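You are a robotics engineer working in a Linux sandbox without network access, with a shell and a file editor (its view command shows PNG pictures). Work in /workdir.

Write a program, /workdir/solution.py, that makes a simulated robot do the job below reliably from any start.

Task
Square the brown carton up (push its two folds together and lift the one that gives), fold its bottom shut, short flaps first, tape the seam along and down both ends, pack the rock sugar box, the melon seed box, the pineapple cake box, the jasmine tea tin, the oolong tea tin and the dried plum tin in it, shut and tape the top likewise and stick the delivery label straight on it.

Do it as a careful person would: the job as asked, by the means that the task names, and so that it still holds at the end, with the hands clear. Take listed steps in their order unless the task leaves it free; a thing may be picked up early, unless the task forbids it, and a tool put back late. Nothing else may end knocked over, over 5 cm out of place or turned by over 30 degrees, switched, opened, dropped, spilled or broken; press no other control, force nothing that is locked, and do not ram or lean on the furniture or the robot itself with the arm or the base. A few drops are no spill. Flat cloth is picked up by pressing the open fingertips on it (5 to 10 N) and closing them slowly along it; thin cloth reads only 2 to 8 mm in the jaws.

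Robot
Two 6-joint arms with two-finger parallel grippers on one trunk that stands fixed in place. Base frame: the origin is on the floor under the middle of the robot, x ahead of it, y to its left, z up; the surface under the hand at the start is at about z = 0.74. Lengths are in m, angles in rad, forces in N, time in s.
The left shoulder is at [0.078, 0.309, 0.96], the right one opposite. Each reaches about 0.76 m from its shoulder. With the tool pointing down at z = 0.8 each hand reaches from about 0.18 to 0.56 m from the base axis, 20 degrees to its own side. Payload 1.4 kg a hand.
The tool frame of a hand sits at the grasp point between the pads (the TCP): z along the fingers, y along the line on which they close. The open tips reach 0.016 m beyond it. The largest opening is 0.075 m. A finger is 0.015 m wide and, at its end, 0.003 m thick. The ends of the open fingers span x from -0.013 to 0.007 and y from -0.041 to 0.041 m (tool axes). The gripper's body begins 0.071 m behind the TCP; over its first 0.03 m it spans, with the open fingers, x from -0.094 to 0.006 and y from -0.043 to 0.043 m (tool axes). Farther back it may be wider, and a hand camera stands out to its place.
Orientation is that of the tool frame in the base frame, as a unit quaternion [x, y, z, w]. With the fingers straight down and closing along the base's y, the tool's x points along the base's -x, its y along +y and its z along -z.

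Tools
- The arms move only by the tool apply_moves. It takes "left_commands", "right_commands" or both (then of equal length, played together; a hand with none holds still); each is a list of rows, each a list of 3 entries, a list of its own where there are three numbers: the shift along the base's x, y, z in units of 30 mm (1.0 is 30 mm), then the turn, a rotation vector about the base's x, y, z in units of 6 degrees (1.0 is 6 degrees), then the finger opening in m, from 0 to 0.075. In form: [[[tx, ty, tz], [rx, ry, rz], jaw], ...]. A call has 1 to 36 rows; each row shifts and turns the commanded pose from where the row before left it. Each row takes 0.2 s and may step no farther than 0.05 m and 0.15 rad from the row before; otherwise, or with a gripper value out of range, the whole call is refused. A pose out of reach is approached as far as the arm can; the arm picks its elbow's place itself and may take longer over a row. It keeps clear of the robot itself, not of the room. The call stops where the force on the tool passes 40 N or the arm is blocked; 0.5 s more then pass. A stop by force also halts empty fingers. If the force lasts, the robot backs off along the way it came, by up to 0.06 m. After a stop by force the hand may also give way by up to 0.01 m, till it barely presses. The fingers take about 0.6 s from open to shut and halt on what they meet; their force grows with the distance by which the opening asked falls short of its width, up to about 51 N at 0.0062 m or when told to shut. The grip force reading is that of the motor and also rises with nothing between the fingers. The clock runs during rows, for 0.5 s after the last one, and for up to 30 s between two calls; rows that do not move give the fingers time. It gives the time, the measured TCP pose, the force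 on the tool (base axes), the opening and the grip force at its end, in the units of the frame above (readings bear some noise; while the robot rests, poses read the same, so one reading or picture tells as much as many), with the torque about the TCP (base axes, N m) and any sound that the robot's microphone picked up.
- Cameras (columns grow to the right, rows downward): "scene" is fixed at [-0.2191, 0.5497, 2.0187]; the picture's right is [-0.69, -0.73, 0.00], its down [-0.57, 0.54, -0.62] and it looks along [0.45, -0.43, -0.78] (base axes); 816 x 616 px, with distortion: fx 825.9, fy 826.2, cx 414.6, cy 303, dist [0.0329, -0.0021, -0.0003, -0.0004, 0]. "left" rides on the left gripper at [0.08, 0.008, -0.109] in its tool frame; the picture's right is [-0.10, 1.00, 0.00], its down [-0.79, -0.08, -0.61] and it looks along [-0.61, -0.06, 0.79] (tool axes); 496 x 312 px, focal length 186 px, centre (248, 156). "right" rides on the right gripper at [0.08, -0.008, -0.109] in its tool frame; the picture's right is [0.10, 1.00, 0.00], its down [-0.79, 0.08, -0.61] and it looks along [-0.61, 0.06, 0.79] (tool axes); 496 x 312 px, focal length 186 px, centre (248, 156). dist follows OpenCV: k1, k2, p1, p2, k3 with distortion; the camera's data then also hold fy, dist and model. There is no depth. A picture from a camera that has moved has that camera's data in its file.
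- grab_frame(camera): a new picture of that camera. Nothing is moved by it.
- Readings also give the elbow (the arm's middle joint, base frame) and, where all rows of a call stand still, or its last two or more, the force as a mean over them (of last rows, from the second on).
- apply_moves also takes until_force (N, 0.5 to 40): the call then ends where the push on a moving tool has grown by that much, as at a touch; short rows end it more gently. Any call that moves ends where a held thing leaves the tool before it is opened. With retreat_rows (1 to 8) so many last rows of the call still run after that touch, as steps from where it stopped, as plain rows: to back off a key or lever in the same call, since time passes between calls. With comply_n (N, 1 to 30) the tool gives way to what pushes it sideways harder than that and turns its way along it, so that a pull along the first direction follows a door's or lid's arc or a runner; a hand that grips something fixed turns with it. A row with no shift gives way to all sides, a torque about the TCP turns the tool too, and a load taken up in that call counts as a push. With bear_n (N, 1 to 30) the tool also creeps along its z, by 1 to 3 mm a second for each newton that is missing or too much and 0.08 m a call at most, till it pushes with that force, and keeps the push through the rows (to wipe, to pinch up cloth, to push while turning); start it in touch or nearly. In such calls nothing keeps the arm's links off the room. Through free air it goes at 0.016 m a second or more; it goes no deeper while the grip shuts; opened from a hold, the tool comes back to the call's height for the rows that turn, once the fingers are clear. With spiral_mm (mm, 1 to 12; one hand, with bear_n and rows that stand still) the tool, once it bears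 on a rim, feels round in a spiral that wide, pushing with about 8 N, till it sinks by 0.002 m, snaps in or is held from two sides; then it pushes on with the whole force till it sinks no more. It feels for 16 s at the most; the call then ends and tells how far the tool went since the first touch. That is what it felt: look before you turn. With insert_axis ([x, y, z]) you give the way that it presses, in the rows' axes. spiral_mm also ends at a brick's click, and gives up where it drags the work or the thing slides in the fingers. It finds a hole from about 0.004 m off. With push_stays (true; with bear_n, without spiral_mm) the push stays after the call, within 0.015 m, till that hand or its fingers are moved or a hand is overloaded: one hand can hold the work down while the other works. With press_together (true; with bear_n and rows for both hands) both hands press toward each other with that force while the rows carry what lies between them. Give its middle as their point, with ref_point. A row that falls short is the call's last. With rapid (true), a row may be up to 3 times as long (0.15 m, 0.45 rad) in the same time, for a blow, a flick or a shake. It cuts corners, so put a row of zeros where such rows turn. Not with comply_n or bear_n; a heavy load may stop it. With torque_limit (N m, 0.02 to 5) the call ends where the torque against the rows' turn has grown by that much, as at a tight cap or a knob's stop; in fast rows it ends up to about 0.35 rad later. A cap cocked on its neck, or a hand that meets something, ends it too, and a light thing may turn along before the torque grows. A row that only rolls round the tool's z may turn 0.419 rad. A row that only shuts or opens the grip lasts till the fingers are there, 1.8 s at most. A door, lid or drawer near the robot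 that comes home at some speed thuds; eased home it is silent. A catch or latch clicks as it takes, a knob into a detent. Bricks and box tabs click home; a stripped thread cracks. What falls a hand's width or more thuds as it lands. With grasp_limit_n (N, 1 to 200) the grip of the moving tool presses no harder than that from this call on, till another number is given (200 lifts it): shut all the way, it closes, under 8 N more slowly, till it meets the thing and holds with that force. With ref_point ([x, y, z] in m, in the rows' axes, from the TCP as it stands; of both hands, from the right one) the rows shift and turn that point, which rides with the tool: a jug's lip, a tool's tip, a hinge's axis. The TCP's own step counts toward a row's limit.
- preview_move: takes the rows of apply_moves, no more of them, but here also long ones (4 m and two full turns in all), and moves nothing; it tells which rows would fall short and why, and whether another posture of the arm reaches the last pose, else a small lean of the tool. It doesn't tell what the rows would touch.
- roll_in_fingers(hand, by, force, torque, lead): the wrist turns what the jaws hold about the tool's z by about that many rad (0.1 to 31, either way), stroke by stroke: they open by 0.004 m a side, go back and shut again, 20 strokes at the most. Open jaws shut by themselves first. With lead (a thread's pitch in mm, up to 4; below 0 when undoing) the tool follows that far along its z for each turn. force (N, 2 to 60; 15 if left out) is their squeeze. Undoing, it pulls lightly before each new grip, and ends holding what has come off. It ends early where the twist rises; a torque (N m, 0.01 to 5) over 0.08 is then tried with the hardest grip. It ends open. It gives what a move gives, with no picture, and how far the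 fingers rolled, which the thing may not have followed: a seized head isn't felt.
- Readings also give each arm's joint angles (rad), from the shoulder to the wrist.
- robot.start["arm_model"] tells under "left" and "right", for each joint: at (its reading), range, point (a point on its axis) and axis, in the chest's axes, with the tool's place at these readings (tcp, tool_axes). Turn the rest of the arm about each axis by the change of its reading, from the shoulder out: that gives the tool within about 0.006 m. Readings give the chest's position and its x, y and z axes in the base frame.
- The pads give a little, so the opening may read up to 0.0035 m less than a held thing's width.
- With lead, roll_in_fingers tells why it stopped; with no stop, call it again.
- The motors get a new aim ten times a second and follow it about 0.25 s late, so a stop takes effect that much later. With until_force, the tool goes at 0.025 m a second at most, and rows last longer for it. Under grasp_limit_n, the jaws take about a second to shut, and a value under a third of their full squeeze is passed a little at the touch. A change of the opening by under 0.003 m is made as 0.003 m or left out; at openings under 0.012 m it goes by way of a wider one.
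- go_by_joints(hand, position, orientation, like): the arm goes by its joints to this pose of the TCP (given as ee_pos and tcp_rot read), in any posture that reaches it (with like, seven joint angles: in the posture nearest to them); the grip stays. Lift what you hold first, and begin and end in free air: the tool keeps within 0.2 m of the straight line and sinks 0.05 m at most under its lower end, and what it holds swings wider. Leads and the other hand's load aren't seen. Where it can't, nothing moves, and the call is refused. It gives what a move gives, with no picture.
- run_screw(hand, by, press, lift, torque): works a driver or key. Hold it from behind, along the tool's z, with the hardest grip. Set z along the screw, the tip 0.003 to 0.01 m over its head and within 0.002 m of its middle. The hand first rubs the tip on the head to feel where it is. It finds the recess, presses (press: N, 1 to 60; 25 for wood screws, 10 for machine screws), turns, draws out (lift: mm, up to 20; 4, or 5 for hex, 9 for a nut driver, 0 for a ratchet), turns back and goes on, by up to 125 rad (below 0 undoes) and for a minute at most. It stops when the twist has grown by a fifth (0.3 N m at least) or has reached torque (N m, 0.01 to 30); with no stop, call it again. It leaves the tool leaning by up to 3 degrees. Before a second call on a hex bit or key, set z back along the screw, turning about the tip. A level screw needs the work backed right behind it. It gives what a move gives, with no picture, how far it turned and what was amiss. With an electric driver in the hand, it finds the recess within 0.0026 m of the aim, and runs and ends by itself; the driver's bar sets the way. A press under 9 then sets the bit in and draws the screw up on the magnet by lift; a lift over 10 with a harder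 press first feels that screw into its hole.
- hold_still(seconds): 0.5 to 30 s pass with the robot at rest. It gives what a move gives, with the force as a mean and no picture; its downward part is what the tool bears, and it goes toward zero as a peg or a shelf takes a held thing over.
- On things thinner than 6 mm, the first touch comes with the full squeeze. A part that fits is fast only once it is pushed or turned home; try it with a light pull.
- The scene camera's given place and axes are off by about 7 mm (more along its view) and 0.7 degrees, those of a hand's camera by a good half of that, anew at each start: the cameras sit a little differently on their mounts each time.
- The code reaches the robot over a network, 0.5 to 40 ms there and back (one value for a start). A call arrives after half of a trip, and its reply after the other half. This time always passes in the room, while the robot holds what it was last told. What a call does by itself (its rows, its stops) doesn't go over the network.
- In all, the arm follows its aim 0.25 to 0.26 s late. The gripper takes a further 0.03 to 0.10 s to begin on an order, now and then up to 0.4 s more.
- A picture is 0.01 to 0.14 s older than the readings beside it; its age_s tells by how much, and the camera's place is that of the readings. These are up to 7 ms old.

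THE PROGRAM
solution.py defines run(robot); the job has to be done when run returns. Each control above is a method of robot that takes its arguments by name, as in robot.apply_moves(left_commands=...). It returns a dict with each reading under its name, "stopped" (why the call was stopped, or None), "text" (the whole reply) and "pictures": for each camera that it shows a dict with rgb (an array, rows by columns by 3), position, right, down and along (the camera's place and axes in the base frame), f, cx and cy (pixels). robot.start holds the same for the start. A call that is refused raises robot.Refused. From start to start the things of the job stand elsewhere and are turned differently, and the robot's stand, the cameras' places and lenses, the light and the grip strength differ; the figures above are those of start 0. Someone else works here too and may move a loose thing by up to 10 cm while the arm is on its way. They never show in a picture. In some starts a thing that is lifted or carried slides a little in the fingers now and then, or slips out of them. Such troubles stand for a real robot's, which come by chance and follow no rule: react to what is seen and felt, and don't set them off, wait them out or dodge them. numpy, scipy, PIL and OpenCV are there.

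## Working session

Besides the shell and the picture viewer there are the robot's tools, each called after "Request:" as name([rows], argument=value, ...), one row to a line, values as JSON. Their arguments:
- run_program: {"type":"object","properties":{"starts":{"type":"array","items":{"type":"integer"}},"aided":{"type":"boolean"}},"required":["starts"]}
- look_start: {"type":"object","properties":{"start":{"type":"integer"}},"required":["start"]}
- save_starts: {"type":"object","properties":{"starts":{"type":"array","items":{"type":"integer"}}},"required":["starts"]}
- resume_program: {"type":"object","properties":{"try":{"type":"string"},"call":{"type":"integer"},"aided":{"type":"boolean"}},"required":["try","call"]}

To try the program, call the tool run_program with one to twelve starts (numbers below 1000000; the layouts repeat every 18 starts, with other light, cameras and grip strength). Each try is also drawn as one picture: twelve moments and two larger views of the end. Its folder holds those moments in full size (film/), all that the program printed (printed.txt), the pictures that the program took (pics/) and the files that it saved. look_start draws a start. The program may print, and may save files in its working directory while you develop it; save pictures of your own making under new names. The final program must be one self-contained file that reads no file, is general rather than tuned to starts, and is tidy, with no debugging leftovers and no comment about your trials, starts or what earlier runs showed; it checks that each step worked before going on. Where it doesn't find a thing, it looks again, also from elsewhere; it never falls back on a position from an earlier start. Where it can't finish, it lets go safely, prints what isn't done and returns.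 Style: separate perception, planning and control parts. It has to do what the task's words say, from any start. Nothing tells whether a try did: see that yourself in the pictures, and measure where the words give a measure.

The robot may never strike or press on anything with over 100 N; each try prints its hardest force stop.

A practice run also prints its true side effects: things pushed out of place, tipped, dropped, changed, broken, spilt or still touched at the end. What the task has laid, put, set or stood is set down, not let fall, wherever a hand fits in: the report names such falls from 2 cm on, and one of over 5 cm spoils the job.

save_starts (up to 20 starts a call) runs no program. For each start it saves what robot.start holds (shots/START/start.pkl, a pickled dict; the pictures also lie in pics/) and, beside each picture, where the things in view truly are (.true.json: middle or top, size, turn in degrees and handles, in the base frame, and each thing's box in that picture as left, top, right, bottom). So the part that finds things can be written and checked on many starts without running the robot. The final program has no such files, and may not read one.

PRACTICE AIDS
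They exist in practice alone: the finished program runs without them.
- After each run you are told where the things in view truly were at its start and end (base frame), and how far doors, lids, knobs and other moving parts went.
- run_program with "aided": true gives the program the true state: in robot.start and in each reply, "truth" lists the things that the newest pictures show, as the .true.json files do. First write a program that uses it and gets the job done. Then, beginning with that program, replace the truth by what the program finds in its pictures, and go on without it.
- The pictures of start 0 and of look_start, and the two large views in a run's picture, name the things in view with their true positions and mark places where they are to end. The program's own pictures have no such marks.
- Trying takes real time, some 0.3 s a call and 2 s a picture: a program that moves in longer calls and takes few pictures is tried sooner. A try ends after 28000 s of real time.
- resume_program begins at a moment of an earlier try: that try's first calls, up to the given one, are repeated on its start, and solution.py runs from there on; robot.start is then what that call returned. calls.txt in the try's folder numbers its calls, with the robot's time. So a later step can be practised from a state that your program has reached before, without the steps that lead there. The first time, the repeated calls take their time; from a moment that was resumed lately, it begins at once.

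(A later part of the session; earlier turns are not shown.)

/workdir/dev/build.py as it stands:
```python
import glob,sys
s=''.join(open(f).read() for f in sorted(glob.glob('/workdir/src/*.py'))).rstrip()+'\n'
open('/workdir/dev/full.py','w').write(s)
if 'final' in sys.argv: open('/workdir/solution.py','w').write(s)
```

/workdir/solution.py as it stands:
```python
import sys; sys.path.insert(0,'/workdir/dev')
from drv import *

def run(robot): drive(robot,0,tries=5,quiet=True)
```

Request:
run_program(starts=[66,67,68,69,70,71,29,38,42,53,64,65], aided=true)

```text
start 66: the program ran to its end; ended at 681 s after 312 calls; force stops 1, the hardest at 40 N; side effects: tea carton back bottom is still touched; tea carton right bottom is still touched; picture: runs/118_start66/film.png
truly, at the start (base frame, m): brown carton middle [0.5, -0.048, 0.742], turned -85.0 degrees; rock sugar box middle [0.392, 0.275, 0.758], turned 57.0 degrees; brown carton inside top [0.455, -0.052, 0.818], turned -85.0 degrees; melon seed box middle [0.502, 0.233, 0.759], turned 36.0 degrees; pineapple cake box middle [0.499, 0.132, 0.755], turned -41.0 degrees; jasmine tea tin middle [0.632, 0.176, 0.76], turned -52.0 degrees; oolong tea tin middle [0.77, 0.181, 0.76], turned 44.0 degrees; dried plum tin middle [0.687, 0.26, 0.757], turned -84.0 degrees; delivery label middle [0.74, 0.022, 0.815], turned -88.0 degrees; brown carton front bottom flap middle [0.411, -0.055, 0.742], turned to 0.0 degrees (shut 90.0, open 0.0); brown carton left bottom flap middle [0.412, -0.02, 0.748], turned to 0.0 degrees (shut 90.0, open 0.0); brown carton back bottom flap middle [0.423, -0.205, 0.751], turned to 0.0 degrees (shut 90.0, open 0.0); brown carton left wall middle [0.497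, -0.013, 0.748], turned to 2.0 degrees (shut 90.0, open 0.0); brown carton back wall middle [0.512, -0.198, 0.751], turned to 178.0 degrees (shut 90.0, open 0.0); brown carton left top flap middle [0.582, -0.007, 0.748], turned to 0.0 degrees (shut 90.0, open 0.0); brown carton front top flap middle [0.588, -0.041, 0.742], turned to 0.0 degrees (shut 90.0, open 0.0)
truly, at the end (base frame, m): brown carton middle [0.359, -0.32, 0.866], turned -57.0 degrees; rock sugar box middle [0.392, 0.275, 0.758], turned 57.0 degrees; brown carton inside top [0.424, -0.279, 0.911], turned -57.0 degrees; melon seed box middle [0.502, 0.233, 0.759], turned 36.0 degrees; pineapple cake box middle [0.499, 0.132, 0.755], turned -41.0 degrees; jasmine tea tin middle [0.632, 0.176, 0.76], turned -52.0 degrees; oolong tea tin middle [0.77, 0.181, 0.76], turned 44.0 degrees; dried plum tin middle [0.687, 0.26, 0.757], turned -84.0 degrees; delivery label middle [0.74, 0.022, 0.815], turned -88.0 degrees; brown carton right bottom flap middle [0.467, -0.342, 0.91], turned to 94.8 degrees (shut 90.0, open 0.0); brown carton front bottom flap middle [0.359, -0.32, 0.955], turned to 0.5 degrees (shut 90.0, open 0.0); brown carton left bottom flap middle [0.384, -0.22, 0.913], turned to 91.0 degrees (shut 90.0, open 0.0); brown carton right wall middle [0.486, -0.375, 0.867], turned to 87.4 degrees (shut 90.0, open 0.0); brown carton back bottom flap middle [0.486, -0.246, 0.955], turned to 9.8 degrees (shut 90.0, open 0.0); brown carton left wall middle [0.365, -0.187, 0.866], turned to 87.4 degrees (shut 90.0, open 0.0); brown carton back wall middle [0.492, -0.242, 0.867], turned to 92.6 degrees (shut 90.0, open 0.0)
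truly, parts that move: brown carton front bottom flap turns from 90 (shut) to 0 (open) degrees: 0 at the start, -0.5 to 1.8 on the way, 0.5 at the end; brown carton left bottom flap turns from 90 (shut) to 0 (open) degrees: 0 at the start, 0 to 152.1 on the way, 91 at the end; brown carton back bottom flap turns from 90 (shut) to 0 (open) degrees: 0 at the start, -0.1 to 17.1 on the way, 9.8 at the end; brown carton left wall turns from 90 (shut) to 0 (open) degrees: 2 at the start, 2 to 135 on the way, 87.4 at the end; brown carton back wall turns from 90 (shut) to 0 (open) degrees: 178 at the start, 45 to 178 on the way, 92.6 at the end; brown carton left top flap turns from 90 (shut) to 0 (open) degrees: 0 at the start, 0 to 0.2 on the way, 0.1 at the end; brown carton front top flap turns from 90 (shut) to 0 (open) degrees: 0 at the start, -2.2 to 1.3 on the way, 1 at the end; brown carton right bottom flap turns from 90 (shut) to 0 (open) degrees: -0 at the start, -0 to 139.1 on the way, 94.8 at the end
TROUBLE in 4 stopped in row 4 (left hand): the arm was blocked | perform:2662 < manoeuvre:2686 < fold_long_flaps:3006 < tape:3082 call 312 recovered at [86, 204, 233, 259, 285]

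start 67: the program ran to its end; ended at 1976 s after 892 calls; force stops 0; side effects: none; picture: runs/118_start67/film.png
truly, at the start (base frame, m): brown carton middle [0.419, -0.168, 0.742], turned -73.0 degrees; rock sugar box middle [0.283, 0.184, 0.758], turned 61.0 degrees; brown carton inside top [0.376, -0.181, 0.818], turned -73.0 degrees; melon seed box middle [0.382, 0.164, 0.759], turned 44.0 degrees; pineapple cake box middle [0.508, 0.206, 0.755], turned -53.0 degrees; jasmine tea tin middle [0.289, 0.022, 0.76], turned -49.0 degrees; oolong tea tin middle [0.515, 0.065, 0.76], turned 126.0 degrees; dried plum tin middle [0.636, 0.137, 0.757], turned 70.0 degrees; delivery label middle [0.672, -0.091, 0.815], turned -119.0 degrees; brown carton left bottom flap middle [0.328, -0.159, 0.748], turned to 0.0 degrees (shut 90.0, open 0.0); brown carton front bottom flap middle [0.334, -0.194, 0.742], turned to 0.0 degrees (shut 90.0, open 0.0); brown carton left wall middle [0.409, -0.135, 0.748], turned to 2.0 degrees (shut 90.0, open 0.0); brown carton back bottom flap middle [0.377, -0.337, 0.751], turned to 0.0 degrees (shut 90.0, open 0.0); brown carton back wall middle [0.462, -0.312, 0.751], turned to 178.0 degrees (shut 90.0, open 0.0); brown carton left top flap middle [0.49, -0.11, 0.748], turned to 0.0 degrees (shut 90.0, open 0.0); brown carton front top flap middle [0.504, -0.143, 0.742], turned to 0.0 degrees (shut 90.0, open 0.0)
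truly, at the end (base frame, m): brown carton middle [0.434, -0.008, 0.792], turned -118.0 degrees; delivery label middle [0.395, 0.012, 0.845], turned -28.0 degrees
truly, parts that move: brown carton left bottom flap turns from 90 (shut) to 0 (open) degrees: 0 at the start, 0 to 153.1 on the way, 89.7 at the end; brown carton front bottom flap turns from 90 (shut) to 0 (open) degrees: 0 at the start, -2.2 to 90.3 on the way, 90 at the end; brown carton left wall turns from 90 (shut) to 0 (open) degrees: 2 at the start, 2 to 135 on the way, 90 at the end; brown carton back bottom flap turns from 90 (shut) to 0 (open) degrees: 0 at the start, -0.5 to 90.3 on the way, 90 at the end; brown carton back wall turns from 90 (shut) to 0 (open) degrees: 178 at the start, 45 to 178 on the way, 90 at the end; brown carton left top flap turns from 90 (shut) to 0 (open) degrees: 0 at the start, -1.5 to 154.2 on the way, 92.3 at the end; brown carton front top flap turns from 90 (shut) to 0 (open) degrees: 0 at the start, -0.8 to 90.3 on the way, 90.1 at the end; brown carton back top flap turns from 90 (shut) to 0 (open) degrees: 0 at the start, -1.8 to 90.3 on the way, 89.9 at the end
DONE recovered at [564]

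start 68: the program ran to its end; ended at 681 s after 319 calls; force stops 0; side effects: none; picture: runs/118_start68/film.png
truly, at the start (base frame, m): brown carton middle [0.352, -0.226, 0.742], turned -92.0 degrees; rock sugar box middle [0.257, 0.132, 0.758], turned 43.0 degrees; brown carton inside top [0.308, -0.225, 0.818], turned -92.0 degrees; melon seed box middle [0.364, 0.091, 0.759], turned -55.0 degrees; pineapple cake box middle [0.57, 0.122, 0.755], turned -83.0 degrees; jasmine tea tin middle [0.325, -0.048, 0.76], turned 120.0 degrees; oolong tea tin middle [0.435, 0.001, 0.76], turned 0.0 degrees; dried plum tin middle [0.481, 0.082, 0.757], turned 122.0 degrees; delivery label middle [0.587, -0.086, 0.815], turned -90.0 degrees; brown carton left wall middle [0.354, -0.191, 0.748], turned to 2.0 degrees (shut 90.0, open 0.0); brown carton left bottom flap middle [0.269, -0.188, 0.748], turned to 0.0 degrees (shut 90.0, open 0.0); brown carton front bottom flap middle [0.264, -0.223, 0.742], turned to 0.0 degrees (shut 90.0, open 0.0); brown carton left top flap middle [0.439, -0.194, 0.748], turned to 0.0 degrees (shut 90.0, open 0.0); brown carton front top flap middle [0.441, -0.23, 0.742], turned to 0.0 degrees (shut 90.0, open 0.0); brown carton back wall middle [0.347, -0.376, 0.751], turned to 178.0 degrees (shut 90.0, open 0.0); brown carton back bottom flap middle [0.258, -0.373, 0.751], turned to 0.0 degrees (shut 90.0, open 0.0)
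truly, at the end (base frame, m): brown carton middle [0.377, -0.186, 0.742], turned -94.0 degrees; rock sugar box middle [0.257, 0.132, 0.758], turned 43.0 degrees; brown carton inside top [0.332, -0.183, 0.818], turned -94.0 degrees; melon seed box middle [0.364, 0.091, 0.759], turned -55.0 degrees; pineapple cake box middle [0.57, 0.122, 0.755], turned -83.0 degrees; jasmine tea tin middle [0.393, 0.179, 0.76], turned 77.0 degrees; oolong tea tin middle [0.473, 0.179, 0.76], turned 38.0 degrees; dried plum tin middle [0.481, 0.082, 0.757], turned 122.0 degrees; delivery label middle [0.587, -0.086, 0.815], turned -90.0 degrees; brown carton right bottom flap middle [0.279, -0.365, 0.744], turned to -0.0 degrees (shut 90.0, open 0.0); brown carton back bottom flap middle [0.278, -0.33, 0.751], turned to 0.0 degrees (shut 90.0, open 0.0)
truly, parts that move: brown carton left wall turns from 90 (shut) to 0 (open) degrees: 2 at the start, 2 to 2 on the way, 2 at the end; brown carton left bottom flap turns from 90 (shut) to 0 (open) degrees: 0 at the start, 0 to 0 on the way, 0 at the end; brown carton front bottom flap turns from 90 (shut) to 0 (open) degrees: 0 at the start, 0 to 0.1 on the way, 0.1 at the end; brown carton left top flap turns from 90 (shut) to 0 (open) degrees: 0 at the start, 0 to 0 on the way, 0 at the end; brown carton front top flap turns from 90 (shut) to 0 (open) degrees: 0 at the start, 0 to 0.1 on the way, 0.1 at the end; brown carton back wall turns from 90 (shut) to 0 (open) degrees: 178 at the start, 178 to 178 on the way, 178 at the end; brown carton back bottom flap turns from 90 (shut) to 0 (open) degrees: 0 at the start, 0 to 0 on the way, 0 at the end; brown carton right bottom flap turns from 90 (shut) to 0 (open) degrees: -0 at the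 start, -0 to -0 on the way, -0 at the end
TROUBLE in 1 no way to square the carton up | manoeuvre:2685 < square_up:2970 call 319 recovered at [137, 189, 232, 275]

start 69: the program ran to its end; ended at 2079 s after 949 calls; force stops 0; side effects: none; picture: runs/118_start69/film.png
truly, at the start (base frame, m): brown carton middle [0.382, -0.215, 0.742], turned -75.0 degrees; rock sugar box middle [0.395, 0.12, 0.758], turned -60.0 degrees; brown carton inside top [0.339, -0.226, 0.818], turned -75.0 degrees; melon seed box middle [0.454, -0.004, 0.759], turned 178.0 degrees; pineapple cake box middle [0.618, 0.006, 0.755], turned 69.0 degrees; jasmine tea tin middle [0.359, 0.032, 0.76], turned 62.0 degrees; oolong tea tin middle [0.622, 0.103, 0.76], turned 25.0 degrees; dried plum tin middle [0.531, 0.141, 0.757], turned 54.0 degrees; delivery label middle [0.617, -0.142, 0.815], turned -89.0 degrees; brown carton left bottom flap middle [0.291, -0.202, 0.748], turned to 0.0 degrees (shut 90.0, open 0.0); brown carton front bottom flap middle [0.296, -0.237, 0.742], turned to 0.0 degrees (shut 90.0, open 0.0); brown carton left wall middle [0.373, -0.181, 0.748], turned to 2.0 degrees (shut 90.0, open 0.0); brown carton back bottom flap middle [0.335, -0.382, 0.751], turned to 0.0 degrees (shut 90.0, open 0.0); brown carton back wall middle [0.42, -0.36, 0.751], turned to 178.0 degrees (shut 90.0, open 0.0); brown carton left top flap middle [0.456, -0.159, 0.748], turned to 0.0 degrees (shut 90.0, open 0.0); brown carton front top flap middle [0.468, -0.192, 0.742], turned to 0.0 degrees (shut 90.0, open 0.0)
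truly, at the end (base frame, m): brown carton middle [0.436, -0.007, 0.792], turned -118.0 degrees; delivery label middle [0.391, 0.013, 0.845], turned -27.0 degrees
truly, parts that move: brown carton left bottom flap turns from 90 (shut) to 0 (open) degrees: 0 at the start, 0 to 156.7 on the way, 90.7 at the end; brown carton front bottom flap turns from 90 (shut) to 0 (open) degrees: 0 at the start, -2.1 to 90.4 on the way, 90 at the end; brown carton left wall turns from 90 (shut) to 0 (open) degrees: 2 at the start, 2 to 135 on the way, 89.7 at the end; brown carton back bottom flap turns from 90 (shut) to 0 (open) degrees: 0 at the start, 0 to 90.3 on the way, 90 at the end; brown carton back wall turns from 90 (shut) to 0 (open) degrees: 178 at the start, 45 to 178 on the way, 90.3 at the end; brown carton left top flap turns from 90 (shut) to 0 (open) degrees: 0 at the start, -1.5 to 154.5 on the way, 92.5 at the end; brown carton front top flap turns from 90 (shut) to 0 (open) degrees: 0 at the start, -0.8 to 90.1 on the way, 90 at the end; brown carton back top flap turns from 90 (shut) to 0 (open) degrees: 0 at the start, -2.1 to 90.2 on the way, 89.8 at the end
DONE recovered at [611, 766]

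start 70: the program ran to its end; ended at 2094 s after 1003 calls; force stops 0; side effects: none; picture: runs/118_start70/film.png
truly, at the start (base frame, m): brown carton middle [0.444, -0.235, 0.742], turned -83.0 degrees; rock sugar box middle [0.477, 0.015, 0.758], turned 127.0 degrees; brown carton inside top [0.4, -0.241, 0.818], turned -83.0 degrees; melon seed box middle [0.41, -0.072, 0.759], turned -105.0 degrees; pineapple cake box middle [0.575, 0.01, 0.755], turned 156.0 degrees; jasmine tea tin middle [0.295, -0.06, 0.76], turned -51.0 degrees; oolong tea tin middle [0.276, 0.056, 0.76], turned -64.0 degrees; dried plum tin middle [0.65, -0.098, 0.757], turned -105.0 degrees; delivery label middle [0.628, -0.212, 0.815], turned -98.0 degrees; brown carton left bottom flap middle [0.356, -0.21, 0.748], turned to 0.0 degrees (shut 90.0, open 0.0); brown carton front bottom flap middle [0.356, -0.246, 0.742], turned to 0.0 degrees (shut 90.0, open 0.0); brown carton left wall middle [0.44, -0.201, 0.748], turned to 2.0 degrees (shut 90.0, open 0.0); brown carton back bottom flap middle [0.374, -0.395, 0.751], turned to 0.0 degrees (shut 90.0, open 0.0); brown carton back wall middle [0.462, -0.384, 0.751], turned to 178.0 degrees (shut 90.0, open 0.0); brown carton left top flap middle [0.525, -0.191, 0.748], turned to 0.0 degrees (shut 90.0, open 0.0); brown carton front top flap middle [0.533, -0.225, 0.742], turned to 0.0 degrees (shut 90.0, open 0.0)
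truly, at the end (base frame, m): brown carton middle [0.462, -0.02, 0.792], turned -118.0 degrees; delivery label middle [0.426, 0.008, 0.845], turned -26.0 degrees
truly, parts that move: brown carton left bottom flap turns from 90 (shut) to 0 (open) degrees: 0 at the start, 0 to 153.4 on the way, 89.7 at the end; brown carton front bottom flap turns from 90 (shut) to 0 (open) degrees: 0 at the start, -2.4 to 90.3 on the way, 90 at the end; brown carton left wall turns from 90 (shut) to 0 (open) degrees: 2 at the start, 2 to 135 on the way, 89.4 at the end; brown carton back bottom flap turns from 90 (shut) to 0 (open) degrees: 0 at the start, 0 to 90.3 on the way, 90 at the end; brown carton back wall turns from 90 (shut) to 0 (open) degrees: 178 at the start, 45 to 178 on the way, 90.6 at the end; brown carton left top flap turns from 90 (shut) to 0 (open) degrees: 0 at the start, -0.6 to 146.8 on the way, 89.8 at the end; brown carton front top flap turns from 90 (shut) to 0 (open) degrees: 0 at the start, -1 to 90.3 on the way, 90.1 at the end; brown carton back top flap turns from 90 (shut) to 0 (open) degrees: 0 at the start, -2.5 to 90.3 on the way, 89.9 at the end
DONE recovered at []

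start 71: the program ran to its end; ended at 968 s after 622 calls; force stops 0; side effects: none; picture: runs/118_start71/film.png
truly, at the start (base frame, m): brown carton middle [0.437, -0.151, 0.742], turned -93.0 degrees; rock sugar box middle [0.574, 0.239, 0.758], turned 177.0 degrees; brown carton inside top [0.392, -0.149, 0.818], turned -93.0 degrees; melon seed box middle [0.525, 0.013, 0.759], turned 143.0 degrees; pineapple cake box middle [0.418, 0.005, 0.755], turned 82.0 degrees; jasmine tea tin middle [0.275, 0.031, 0.76], turned 61.0 degrees; oolong tea tin middle [0.649, 0.185, 0.76], turned 34.0 degrees; dried plum tin middle [0.502, 0.15, 0.757], turned 132.0 degrees; delivery label middle [0.629, -0.04, 0.815], turned -90.0 degrees; brown carton front bottom flap middle [0.348, -0.147, 0.742], turned to 0.0 degrees (shut 90.0, open 0.0); brown carton left bottom flap middle [0.354, -0.112, 0.748], turned to 0.0 degrees (shut 90.0, open 0.0); brown carton back bottom flap middle [0.341, -0.297, 0.751], turned to 0.0 degrees (shut 90.0, open 0.0); brown carton left wall middle [0.438, -0.116, 0.748], turned to 2.0 degrees (shut 90.0, open 0.0); brown carton back wall middle [0.43, -0.301, 0.751], turned to 178.0 degrees (shut 90.0, open 0.0); brown carton front top flap middle [0.526, -0.155, 0.742], turned to 0.0 degrees (shut 90.0, open 0.0); brown carton left top flap middle [0.523, -0.12, 0.748], turned to 0.0 degrees (shut 90.0, open 0.0)
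truly, at the end (base frame, m): brown carton middle [0.437, -0.151, 0.742], turned -93.0 degrees; rock sugar box middle [0.574, 0.239, 0.758], turned 177.0 degrees; melon seed box middle [0.525, 0.013, 0.759], turned 143.0 degrees; pineapple cake box middle [0.418, 0.005, 0.755], turned 82.0 degrees; jasmine tea tin middle [0.275, 0.031, 0.76], turned 61.0 degrees; oolong tea tin middle [0.649, 0.185, 0.76], turned 34.0 degrees; dried plum tin middle [0.502, 0.15, 0.757], turned 132.0 degrees; delivery label middle [0.629, -0.04, 0.815], turned -90.0 degrees; brown carton left bottom flap middle [0.354, -0.112, 0.748], turned to 0.0 degrees (shut 90.0, open 0.0); brown carton front bottom flap middle [0.348, -0.147, 0.742], turned to 0.0 degrees (shut 90.0, open 0.0); brown carton left wall middle [0.438, -0.116, 0.748], turned to 2.0 degrees (shut 90.0, open 0.0); brown carton left top flap middle [0.523, -0.12, 0.748], turned to 0.0 degrees (shut 90.0, open 0.0); brown carton front top flap middle [0.526, -0.155, 0.742], turned to 0.0 degrees (shut 90.0, open 0.0); brown carton back bottom flap middle [0.341, -0.297, 0.751], turned to 0.0 degrees (shut 90.0, open 0.0); brown carton back wall middle [0.43, -0.301, 0.751], turned to 178.0 degrees (shut 90.0, open 0.0); red tape gun middle [0.433, -0.503, 0.769], turned 5.0 degrees
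truly, parts that move: brown carton front bottom flap turns from 90 (shut) to 0 (open) degrees: 0 at the start, 0 to 0 on the way, 0 at the end; brown carton left bottom flap turns from 90 (shut) to 0 (open) degrees: 0 at the start, 0 to 0 on the way, 0 at the end; brown carton back bottom flap turns from 90 (shut) to 0 (open) degrees: 0 at the start, 0 to 0 on the way, 0 at the end; brown carton left wall turns from 90 (shut) to 0 (open) degrees: 2 at the start, 2 to 2 on the way, 2 at the end; brown carton back wall turns from 90 (shut) to 0 (open) degrees: 178 at the start, 178 to 178 on the way, 178 at the end; brown carton front top flap turns from 90 (shut) to 0 (open) degrees: 0 at the start, 0 to 0 on the way, 0 at the end; brown carton left top flap turns from 90 (shut) to 0 (open) degrees: 0 at the start, 0 to 0 on the way, 0 at the end; brown carton right bottom flap turns from 90 (shut) to 0 (open) degrees: -0 at the start, -0 to -0 on the way, -0 at the end
TROUBLE in 1 the goods do not stay where they are seen | make_carry:2922 < clear_space:2936 < make_room:2957 < square_up:2969 call 622 recovered at [86, 114, 142, 171, 200, 229, 257, 285, 313, 342, 370, 398, 426, 454, 482, 510, 538, 566, 594]

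start 29: the program ran to its end; ended at 2559 s after 1122 calls; force stops 0; side effects: none; picture: runs/118_start29/film.png
truly, at the start (base frame, m): brown carton middle [0.386, -0.183, 0.742], turned -104.0 degrees; rock sugar box middle [0.285, 0.217, 0.758], turned 1.0 degrees; brown carton inside top [0.343, -0.172, 0.818], turned -104.0 degrees; melon seed box middle [0.474, 0.027, 0.759], turned 14.0 degrees; pineapple cake box middle [0.512, 0.194, 0.755], turned -158.0 degrees; jasmine tea tin middle [0.353, 0.089, 0.76], turned 28.0 degrees; oolong tea tin middle [0.66, 0.014, 0.76], turned -2.0 degrees; dried plum tin middle [0.558, 0.087, 0.757], turned -28.0 degrees; delivery label middle [0.579, -0.09, 0.815], turned -90.0 degrees; brown carton left wall middle [0.395, -0.149, 0.748], turned to 2.0 degrees (shut 90.0, open 0.0); brown carton front bottom flap middle [0.3, -0.161, 0.742], turned to 0.0 degrees (shut 90.0, open 0.0); brown carton left bottom flap middle [0.312, -0.128, 0.748], turned to 0.0 degrees (shut 90.0, open 0.0); brown carton back wall middle [0.35, -0.328, 0.751], turned to 178.0 degrees (shut 90.0, open 0.0); brown carton back bottom flap middle [0.264, -0.307, 0.751], turned to 0.0 degrees (shut 90.0, open 0.0); brown carton left top flap middle [0.477, -0.169, 0.748], turned to 0.0 degrees (shut 90.0, open 0.0); brown carton front top flap middle [0.472, -0.204, 0.742], turned to 0.0 degrees (shut 90.0, open 0.0)
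truly, at the end (base frame, m): brown carton middle [0.551, 0.08, 0.792], turned -117.0 degrees; delivery label middle [0.579, -0.09, 0.815], turned -90.0 degrees; red tape gun middle [0.384, -0.554, 0.769], turned 6.0 degrees
truly, parts that move: brown carton left wall turns from 90 (shut) to 0 (open) degrees: 2 at the start, 2 to 107 on the way, 90 at the end; brown carton front bottom flap turns from 90 (shut) to 0 (open) degrees: 0 at the start, -2.4 to 90.3 on the way, 90 at the end; brown carton left bottom flap turns from 90 (shut) to 0 (open) degrees: 0 at the start, 0 to 153.6 on the way, 89.7 at the end; brown carton back wall turns from 90 (shut) to 0 (open) degrees: 178 at the start, 45 to 178 on the way, 90 at the end; brown carton back bottom flap turns from 90 (shut) to 0 (open) degrees: 0 at the start, 0 to 90.3 on the way, 90 at the end; brown carton left top flap turns from 90 (shut) to 0 (open) degrees: 0 at the start, -0.3 to 150.4 on the way, 90 at the end; brown carton front top flap turns from 90 (shut) to 0 (open) degrees: 0 at the start, -1 to 90.3 on the way, 90.1 at the end; brown carton back top flap turns from 90 (shut) to 0 (open) degrees: 0 at the start, -2.2 to 90.3 on the way, 90 at the end
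TROUBLE in 10 no way to take the label | manoeuvre:2685 < lay_label:3158 < stick_label:3181 call 1122 recovered at [784, 853, 911, 927, 1058, 1074, 1090, 1106]

start 38: the program ran to its end; ended at 2715 s after 1264 calls; force stops 1, the hardest at 40 N; side effects: none; picture: runs/118_start38/film.png
truly, at the start (base frame, m): brown carton middle [0.414, -0.255, 0.742], turned -70.0 degrees; rock sugar box middle [0.398, 0.015, 0.758], turned 84.0 degrees; brown carton inside top [0.372, -0.271, 0.818], turned -70.0 degrees; melon seed box middle [0.569, -0.056, 0.759], turned -124.0 degrees; pineapple cake box middle [0.7, -0.083, 0.755], turned -158.0 degrees; jasmine tea tin middle [0.486, 0.099, 0.76], turned -179.0 degrees; oolong tea tin middle [0.661, 0.047, 0.76], turned 134.0 degrees; dried plum tin middle [0.457, -0.059, 0.757], turned 82.0 degrees; delivery label middle [0.649, -0.212, 0.815], turned -95.0 degrees; brown carton front bottom flap middle [0.331, -0.286, 0.742], turned to 0.0 degrees (shut 90.0, open 0.0); brown carton left bottom flap middle [0.322, -0.252, 0.748], turned to 0.0 degrees (shut 90.0, open 0.0); brown carton back bottom flap middle [0.383, -0.427, 0.751], turned to 0.0 degrees (shut 90.0, open 0.0); brown carton left wall middle [0.402, -0.223, 0.748], turned to 2.0 degrees (shut 90.0, open 0.0); brown carton back wall middle [0.466, -0.396, 0.751], turned to 178.0 degrees (shut 90.0, open 0.0); brown carton left top flap middle [0.482, -0.193, 0.748], turned to 0.0 degrees (shut 90.0, open 0.0); brown carton front top flap middle [0.497, -0.225, 0.742], turned to 0.0 degrees (shut 90.0, open 0.0)
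truly, at the end (base frame, m): brown carton middle [0.464, -0.023, 0.792], turned -117.0 degrees; brown carton inside top [0.396, 0.012, 0.748], turned -117.0 degrees; delivery label middle [0.423, -0.005, 0.845], turned -26.0 degrees
truly, parts that move: brown carton front bottom flap turns from 90 (shut) to 0 (open) degrees: 0 at the start, -2.5 to 90.4 on the way, 90 at the end; brown carton left bottom flap turns from 90 (shut) to 0 (open) degrees: 0 at the start, 0 to 159.1 on the way, 92.3 at the end; brown carton back bottom flap turns from 90 (shut) to 0 (open) degrees: 0 at the start, 0 to 90.4 on the way, 90 at the end; brown carton left wall turns from 90 (shut) to 0 (open) degrees: 2 at the start, 2 to 135 on the way, 89.8 at the end; brown carton back wall turns from 90 (shut) to 0 (open) degrees: 178 at the start, 45 to 178 on the way, 90.2 at the end; brown carton left top flap turns from 90 (shut) to 0 (open) degrees: 0 at the start, -0.1 to 156.5 on the way, 93.6 at the end; brown carton front top flap turns from 90 (shut) to 0 (open) degrees: 0 at the start, -1.3 to 90.3 on the way, 90.2 at the end; brown carton back top flap turns from 90 (shut) to 0 (open) degrees: 0 at the start, -2.1 to 90.3 on the way, 89.9 at the end
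DONE recovered at [138, 181, 282, 690, 717, 744, 771, 844, 1085]

start 42: the program ran to its end; ended at 964 s after 432 calls; force stops 0; side effects: none; picture: runs/118_start42/film.png
truly, at the start (base frame, m): brown carton middle [0.45, -0.204, 0.742], turned -71.0 degrees; rock sugar box middle [0.365, 0.137, 0.758], turned -10.0 degrees; brown carton inside top [0.408, -0.219, 0.818], turned -71.0 degrees; melon seed box middle [0.485, 0.147, 0.759], turned 136.0 degrees; pineapple cake box middle [0.649, 0.107, 0.755], turned -103.0 degrees; jasmine tea tin middle [0.415, 0.01, 0.76], turned 158.0 degrees; oolong tea tin middle [0.76, 0.069, 0.76], turned -36.0 degrees; dried plum tin middle [0.538, -0.003, 0.757], turned 33.0 degrees; delivery label middle [0.656, -0.058, 0.815], turned -97.0 degrees; brown carton left bottom flap middle [0.358, -0.198, 0.748], turned to 0.0 degrees (shut 90.0, open 0.0); brown carton front bottom flap middle [0.366, -0.233, 0.742], turned to 0.0 degrees (shut 90.0, open 0.0); brown carton left wall middle [0.439, -0.171, 0.748], turned to 2.0 degrees (shut 90.0, open 0.0); brown carton back bottom flap middle [0.414, -0.375, 0.751], turned to 0.0 degrees (shut 90.0, open 0.0); brown carton back wall middle [0.498, -0.346, 0.751], turned to 178.0 degrees (shut 90.0, open 0.0); brown carton left top flap middle [0.519, -0.144, 0.748], turned to 0.0 degrees (shut 90.0, open 0.0); brown carton front top flap middle [0.534, -0.176, 0.742], turned to 0.0 degrees (shut 90.0, open 0.0)
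truly, at the end (base frame, m): brown carton middle [0.38, -0.189, 0.866], turned -46.0 degrees; rock sugar box middle [0.365, 0.137, 0.758], turned -10.0 degrees; brown carton inside top [0.435, -0.135, 0.911], turned -46.0 degrees; melon seed box middle [0.485, 0.147, 0.759], turned 136.0 degrees; pineapple cake box middle [0.649, 0.107, 0.755], turned -103.0 degrees; jasmine tea tin middle [0.424, 0.091, 0.76], turned -163.0 degrees; oolong tea tin middle [0.76, 0.069, 0.76], turned -36.0 degrees; dried plum tin middle [0.513, 0.079, 0.757], turned 1.0 degrees; delivery label middle [0.656, -0.058, 0.815], turned -97.0 degrees; brown carton front bottom flap middle [0.4, -0.17, 0.944], turned to 46.1 degrees (shut 90.0, open 0.0); brown carton right bottom flap middle [0.486, -0.188, 0.915], turned to 86.8 degrees (shut 90.0, open 0.0); brown carton left bottom flap middle [0.384, -0.082, 0.91], turned to 94.7 degrees (shut 90.0, open 0.0); brown carton back bottom flap middle [0.471, -0.1, 0.944], turned to 44.8 degrees (shut 90.0, open 0.0)
truly, parts that move: brown carton left bottom flap turns from 90 (shut) to 0 (open) degrees: 0 at the start, 0 to 157.7 on the way, 94.7 at the end; brown carton front bottom flap turns from 90 (shut) to 0 (open) degrees: 0 at the start, -2.4 to 79.9 on the way, 46.1 at the end; brown carton left wall turns from 90 (shut) to 0 (open) degrees: 2 at the start, 2 to 95.1 on the way, 90.1 at the end; brown carton back bottom flap turns from 90 (shut) to 0 (open) degrees: 0 at the start, 0 to 80.3 on the way, 44.8 at the end; brown carton back wall turns from 90 (shut) to 0 (open) degrees: 178 at the start, 45 to 178 on the way, 89.9 at the end; brown carton left top flap turns from 90 (shut) to 0 (open) degrees: 0 at the start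, 0 to 0 on the way, 0 at the end; brown carton front top flap turns from 90 (shut) to 0 (open) degrees: 0 at the start, -1.1 to 0.7 on the way, 0.7 at the end; brown carton back top flap turns from 90 (shut) to 0 (open) degrees: 0 at the start, 0 to 2.1 on the way, 1.5 at the end
TROUBLE in 4 the gun is not to be seen | find:2726 < put_gun_home:3023 < tape:3079 call 432 recovered at [303, 336, 368, 400]

start 53: the program ran to its end; ended at 1842 s after 871 calls; force stops 0; side effects: none; picture: runs/118_start53/film.png
truly, at the start (base frame, m): rock sugar box middle [0.574, 0.239, 0.758], turned 177.0 degrees; brown carton inside top [0.392, -0.149, 0.818], turned -93.0 degrees; melon seed box middle [0.525, 0.013, 0.759], turned 143.0 degrees; pineapple cake box middle [0.418, 0.005, 0.755], turned 82.0 degrees; jasmine tea tin middle [0.275, 0.031, 0.76], turned 61.0 degrees; oolong tea tin middle [0.649, 0.185, 0.76], turned 34.0 degrees; dried plum tin middle [0.502, 0.15, 0.757], turned 132.0 degrees; delivery label middle [0.629, -0.04, 0.815], turned -90.0 degrees; brown carton front bottom flap middle [0.348, -0.147, 0.742], turned to 0.0 degrees (shut 90.0, open 0.0); brown carton left bottom flap middle [0.354, -0.112, 0.748], turned to 0.0 degrees (shut 90.0, open 0.0); brown carton back bottom flap middle [0.341, -0.297, 0.751], turned to 0.0 degrees (shut 90.0, open 0.0); brown carton left wall middle [0.438, -0.116, 0.748], turned to 2.0 degrees (shut 90.0, open 0.0); brown carton back wall middle [0.43, -0.301, 0.751], turned to 178.0 degrees (shut 90.0, open 0.0); brown carton left top flap middle [0.523, -0.12, 0.748], turned to 0.0 degrees (shut 90.0, open 0.0); brown carton front top flap middle [0.526, -0.155, 0.742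], turned to 0.0 degrees (shut 90.0, open 0.0); brown carton back top flap middle [0.518, -0.305, 0.751], turned to 0.0 degrees (shut 90.0, open 0.0)
truly, at the end (base frame, m): brown carton middle [0.435, 0.064, 0.792], turned -117.0 degrees; delivery label middle [0.393, 0.081, 0.845], turned -27.0 degrees; red tape gun middle [0.431, -0.503, 0.769], turned 4.0 degrees; brown carton left top flap middle [0.4, 0.164, 0.839], turned to 89.8 degrees (shut 90.0, open 0.0); brown carton back top flap middle [0.332, 0.117, 0.843], turned to 89.9 degrees (shut 90.0, open 0.0); brown carton left wall middle [0.418, 0.198, 0.792], turned to 89.9 degrees (shut 90.0, open 0.0); long post middle [0.419, -0.721, 0.827], turned 90.0 degrees
truly, parts that move: brown carton front bottom flap turns from 90 (shut) to 0 (open) degrees: 0 at the start, -2.2 to 90.3 on the way, 90 at the end; brown carton left bottom flap turns from 90 (shut) to 0 (open) degrees: 0 at the start, 0 to 156.4 on the way, 90.6 at the end; brown carton back bottom flap turns from 90 (shut) to 0 (open) degrees: 0 at the start, 0 to 90.3 on the way, 90 at the end; brown carton left wall turns from 90 (shut) to 0 (open) degrees: 2 at the start, 2 to 95.4 on the way, 89.9 at the end; brown carton back wall turns from 90 (shut) to 0 (open) degrees: 178 at the start, 45 to 178 on the way, 90.1 at the end; brown carton left top flap turns from 90 (shut) to 0 (open) degrees: 0 at the start, -1.5 to 149 on the way, 89.8 at the end; brown carton front top flap turns from 90 (shut) to 0 (open) degrees: 0 at the start, -0.8 to 90.3 on the way, 90.1 at the end; brown carton back top flap turns from 90 (shut) to 0 (open) degrees: 0 at the start, -2 to 90.3 on the way, 89.9 at the end
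DONE recovered at [78, 79]

start 64: the program ran to its end; ended at 1955 s after 883 calls; force stops 1, the hardest at 40 N; side effects: none; picture: runs/118_start64/film.png
truly, at the start (base frame, m): brown carton middle [0.299, -0.045, 0.742], turned -90.0 degrees; rock sugar box middle [0.21, 0.305, 0.758], turned -28.0 degrees; brown carton inside top [0.254, -0.045, 0.818], turned -90.0 degrees; melon seed box middle [0.551, 0.267, 0.759], turned 110.0 degrees; pineapple cake box middle [0.225, 0.179, 0.755], turned -103.0 degrees; jasmine tea tin middle [0.527, 0.153, 0.76], turned -40.0 degrees; oolong tea tin middle [0.426, 0.13, 0.76], turned -121.0 degrees; dried plum tin middle [0.421, 0.281, 0.757], turned 50.0 degrees; delivery label middle [0.529, 0.01, 0.815], turned -90.0 degrees; brown carton left wall middle [0.299, -0.01, 0.748], turned to 2.0 degrees (shut 90.0, open 0.0); brown carton front top flap middle [0.388, -0.045, 0.742], turned to 0.0 degrees (shut 90.0, open 0.0); brown carton left top flap middle [0.384, -0.01, 0.748], turned to 0.0 degrees (shut 90.0, open 0.0); brown carton back wall middle [0.299, -0.195, 0.751], turned to 178.0 degrees (shut 90.0, open 0.0); brown carton back top flap middle [0.388, -0.195, 0.751], turned to 0.0 degrees (shut 90.0, open 0.0); brown carton front bottom flap middle [0.21, -0.045, 0.742], turned to 0.0 degrees (shut 90.0, open 0.0); brown carton left bottom flap middle [0.214, -0.01, 0.748], turned to 0.0 degrees (shut 90.0, open 0.0)
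truly, at the end (base frame, m): brown carton middle [0.547, -0.149, 0.792], turned -55.0 degrees; rock sugar box middle [0.52, -0.174, 0.763], turned 36.0 degrees; pineapple cake box middle [0.504, -0.267, 0.802], turned -156.0 degrees; oolong tea tin middle [0.559, -0.224, 0.767], turned -171.0 degrees; dried plum tin middle [0.561, -0.225, 0.804], turned -32.0 degrees; delivery label middle [0.529, 0.01, 0.815], turned -90.0 degrees; long post middle [0.319, -0.671, 0.827], turned 90.0 degrees; red tape gun middle [0.325, -0.446, 0.769], turned 19.0 degrees; long post middle [0.369, -0.671, 0.827], turned 90.0 degrees; copper valve needle middle [0.269, -0.719, 0.805], turned 90.0 degrees; long post middle [0.419, -0.671, 0.827], turned 90.0 degrees; short post middle [0.319, -0.719, 0.791], turned 90.0 degrees; brown carton back top flap middle [0.444, -0.222, 0.87], turned to 45.5 degrees (shut 90.0, open 0.0); short post middle [0.369, -0.719, 0.791], turned 90.0 degrees; post block middle [0.344, -0.695, 0.755], turned -90.0 degrees
truly, parts that move: brown carton left wall turns from 90 (shut) to 0 (open) degrees: 2 at the start, 2 to 97.2 on the way, 90 at the end; brown carton front top flap turns from 90 (shut) to 0 (open) degrees: 0 at the start, -0.8 to 80.4 on the way, 45 at the end; brown carton left top flap turns from 90 (shut) to 0 (open) degrees: 0 at the start, -1.5 to 154.9 on the way, 92.7 at the end; brown carton back wall turns from 90 (shut) to 0 (open) degrees: 178 at the start, 45 to 178 on the way, 90 at the end; brown carton back top flap turns from 90 (shut) to 0 (open) degrees: 0 at the start, -2.2 to 78.7 on the way, 45.5 at the end; brown carton front bottom flap turns from 90 (shut) to 0 (open) degrees: 0 at the start, -2.1 to 90.3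 on the way, 90 at the end; brown carton left bottom flap turns from 90 (shut) to 0 (open) degrees: 0 at the start, 0 to 157.4 on the way, 91.5 at the end; brown carton back bottom flap turns from 90 (shut) to 0 (open) degrees: 0 at the start, 0 to 90.3 on the way, 90 at the end
TROUBLE in 8 no way to move the carton | manoeuvre:2685 < make_room:2964 < tape:3083 call 883 recovered at [129, 342, 412, 850, 858, 866, 874]

start 65: the program ran to its end; ended at 2187 s after 925 calls; force stops 0; side effects: none; picture: runs/118_start65/film.png
truly, at the start (base frame, m): rock sugar box middle [0.285, 0.217, 0.758], turned 1.0 degrees; brown carton inside top [0.343, -0.172, 0.818], turned -104.0 degrees; melon seed box middle [0.474, 0.027, 0.759], turned 14.0 degrees; pineapple cake box middle [0.512, 0.194, 0.755], turned -158.0 degrees; jasmine tea tin middle [0.353, 0.089, 0.76], turned 28.0 degrees; oolong tea tin middle [0.66, 0.014, 0.76], turned -2.0 degrees; dried plum tin middle [0.558, 0.087, 0.757], turned -28.0 degrees; delivery label middle [0.579, -0.09, 0.815], turned -90.0 degrees; brown carton left wall middle [0.395, -0.149, 0.748], turned to 2.0 degrees (shut 90.0, open 0.0); brown carton back wall middle [0.35, -0.328, 0.751], turned to 178.0 degrees (shut 90.0, open 0.0); brown carton front bottom flap middle [0.3, -0.161, 0.742], turned to 0.0 degrees (shut 90.0, open 0.0); brown carton left bottom flap middle [0.312, -0.128, 0.748], turned to 0.0 degrees (shut 90.0, open 0.0); brown carton front top flap middle [0.472, -0.204, 0.742], turned to 0.0 degrees (shut 90.0, open 0.0); brown carton left top flap middle [0.477, -0.169, 0.748], turned to 0.0 degrees (shut 90.0, open 0.0); brown carton back bottom flap middle [0.264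, -0.307, 0.751], turned to 0.0 degrees (shut 90.0, open 0.0); brown carton back top flap middle [0.436, -0.35, 0.751], turned to 0.0 degrees (shut 90.0, open 0.0)
truly, at the end (base frame, m): brown carton middle [0.552, 0.081, 0.792], turned -119.0 degrees; delivery label middle [0.579, -0.09, 0.815], turned -90.0 degrees; red tape gun middle [0.383, -0.548, 0.769], turned 18.0 degrees; long post middle [0.369, -0.771, 0.827], turned 90.0 degrees; brown carton back top flap middle [0.45, 0.136, 0.843], turned to 89.8 degrees (shut 90.0, open 0.0)
truly, parts that move: brown carton left wall turns from 90 (shut) to 0 (open) degrees: 2 at the start, 2 to 97.4 on the way, 89.9 at the end; brown carton back wall turns from 90 (shut) to 0 (open) degrees: 178 at the start, 45 to 178 on the way, 90.1 at the end; brown carton front bottom flap turns from 90 (shut) to 0 (open) degrees: 0 at the start, -2.1 to 90.3 on the way, 90 at the end; brown carton left bottom flap turns from 90 (shut) to 0 (open) degrees: 0 at the start, 0 to 152.4 on the way, 89.7 at the end; brown carton front top flap turns from 90 (shut) to 0 (open) degrees: 0 at the start, -0.6 to 90.3 on the way, 90.1 at the end; brown carton left top flap turns from 90 (shut) to 0 (open) degrees: 0 at the start, 0 to 149 on the way, 89.8 at the end; brown carton back bottom flap turns from 90 (shut) to 0 (open) degrees: 0 at the start, 0 to 90.3 on the way, 90 at the end; brown carton back top flap turns from 90 (shut) to 0 (open) degrees: 0 at the start, -2 to 90.2 on the way, 89.8 at the end
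TROUBLE in 10 no way to take the label | manoeuvre:2685 < lay_label:3158 < stick_label:3181 call 925 recovered at [736, 861, 877, 893, 909]
```

```bash
cd /workdir; wc -l src/*; cat dev/lg.sh; cat dev/go.sh; dev/lg.sh 118 66 68 71 29 65 42 64 2>&1 | cut -c1-220 | head -120
```

```text
   125 src/a_geometry.py
   201 src/b_arm.py
   288 src/c_things.py
   294 src/d_vision.py
   350 src/d_wfind.py
   212 src/e_travel.py
   149 src/f0_plan.py
   225 src/f1_carton.py
   101 src/f2_flaps.py
   193 src/f3_tape.py
   163 src/f5_goods.py
    68 src/f6_label.py
   226 src/g_control.py
   253 src/h_work.py
    91 src/h_work2.py
   152 src/i_setup.py
    35 src/j_pack.py
    89 src/k_job.py
  3215 total
#!/bin/bash
# lg.sh RUN starts... : troubles in the logs
r=$1; shift
for s in "$@"; do echo "== $s"; grep -E "^[0-9]+ |Trying|at leg|recover|TROUBLE|quite" /workdir/runs/${r}_start$s/log.txt | sed -E 's/^([0-9]+) [a-z_]+ call ([0-9]+).*/[\1:\2]/; s/Trying again: //; s/   recover at call ([0-9]+).*/(rec \1)/; s/  +/ /g' | cut -c1-170 | awk '!(/^\[/||/^\(/){ if(seen[$0]++>1) next } {printf "%s ", $0} END{print ""}' | cut -c1-1300; done
#!/bin/bash
# go.sh "python args of drive"  -> writes solution.py
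cd /workdir; python3 dev/build.py
cat > solution.py <<F
import sys; sys.path.insert(0,'/workdir/dev')
from drv import *
$2
def run(robot): drive(robot,$1)
F
python3 -c "import solution"
== 66
[0:61]  at leg 5 of 13 [ 430 -109 742] y-96 t0 sh2 B 0 -0 0 0 T 0 -0 0 0 [ -6. -16. 2.] [ -10. -87. -134.] 0.0 0.0 stopped in row 8 (left hand): the force on the tool passed its limit at 40 N (the readings are from after
== 68
[0:67]  at leg 9 of 13 [ 375 -178 742] y-94 t0 sh2 B 0 -0 0 0 T 0 0 0 0 [-5. -8. 0.] [-26. -20. -28.] 0.0 0.065 the right hand is not where it should be. (rec 137) no way to square the carton up. (rec 189) no way to squa
== 71
[0:67] the goods do not stay where they are seen. (rec 86) the goods do not stay where they are seen. (rec 114) (rec 142) (rec 171) (rec 200) (rec 229) (rec 257) (rec 285) (rec 313) (rec 342) (rec 370) (rec 398) (rec 426
== 29
[0:67] [1:125] [2:184] [3:237] [4:357] [5:400] [6:625] [7:681]  at leg 11 of 17 [ 500 -125 792] y-55 t90 sh90 B 90 90 90 90 T 90 90 90 90 [-4. 2. -4.] 0.0 a pose is out of reach. (rec 784)  at leg 11 of 17 [ 500 -125 792
== 65
[0:67] [1:107] [2:153] [3:205] [4:327] [5:370] [6:585] [7:640]  at leg 11 of 17 [ 499 -124 792] y-54 t90 sh90 B 90 90 90 90 T 90 90 90 90 [-6. 5. -7.] 0.0 a pose is out of reach. (rec 736) [8:824] [9:827] no way to take 
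== 42
[0:67] [1:149] [2:164] [3:207]  at leg 0 of 17 [ 380 -189 866] y-46 t90 sh90 B 95 87 46 45 T 0 -0 1 2 [ -24. -219. -122.] 0.0 stopped in row 12 (right hand): the held thing left the tool. (rec 303) the gun is not to be s
== 64
 at leg 0 of 1 [299 -45 742] y-90 t0 sh2 B 0 -0 0 0 T 0 -0 0 0 [-7. 1. 4.] 0.0 [0:64] [1:118] no way to move the carton. (rec 129) [2:163] [3:204] the seam is not taped. (rec 342) the seam is not taped. (rec 412) [4:432]
```

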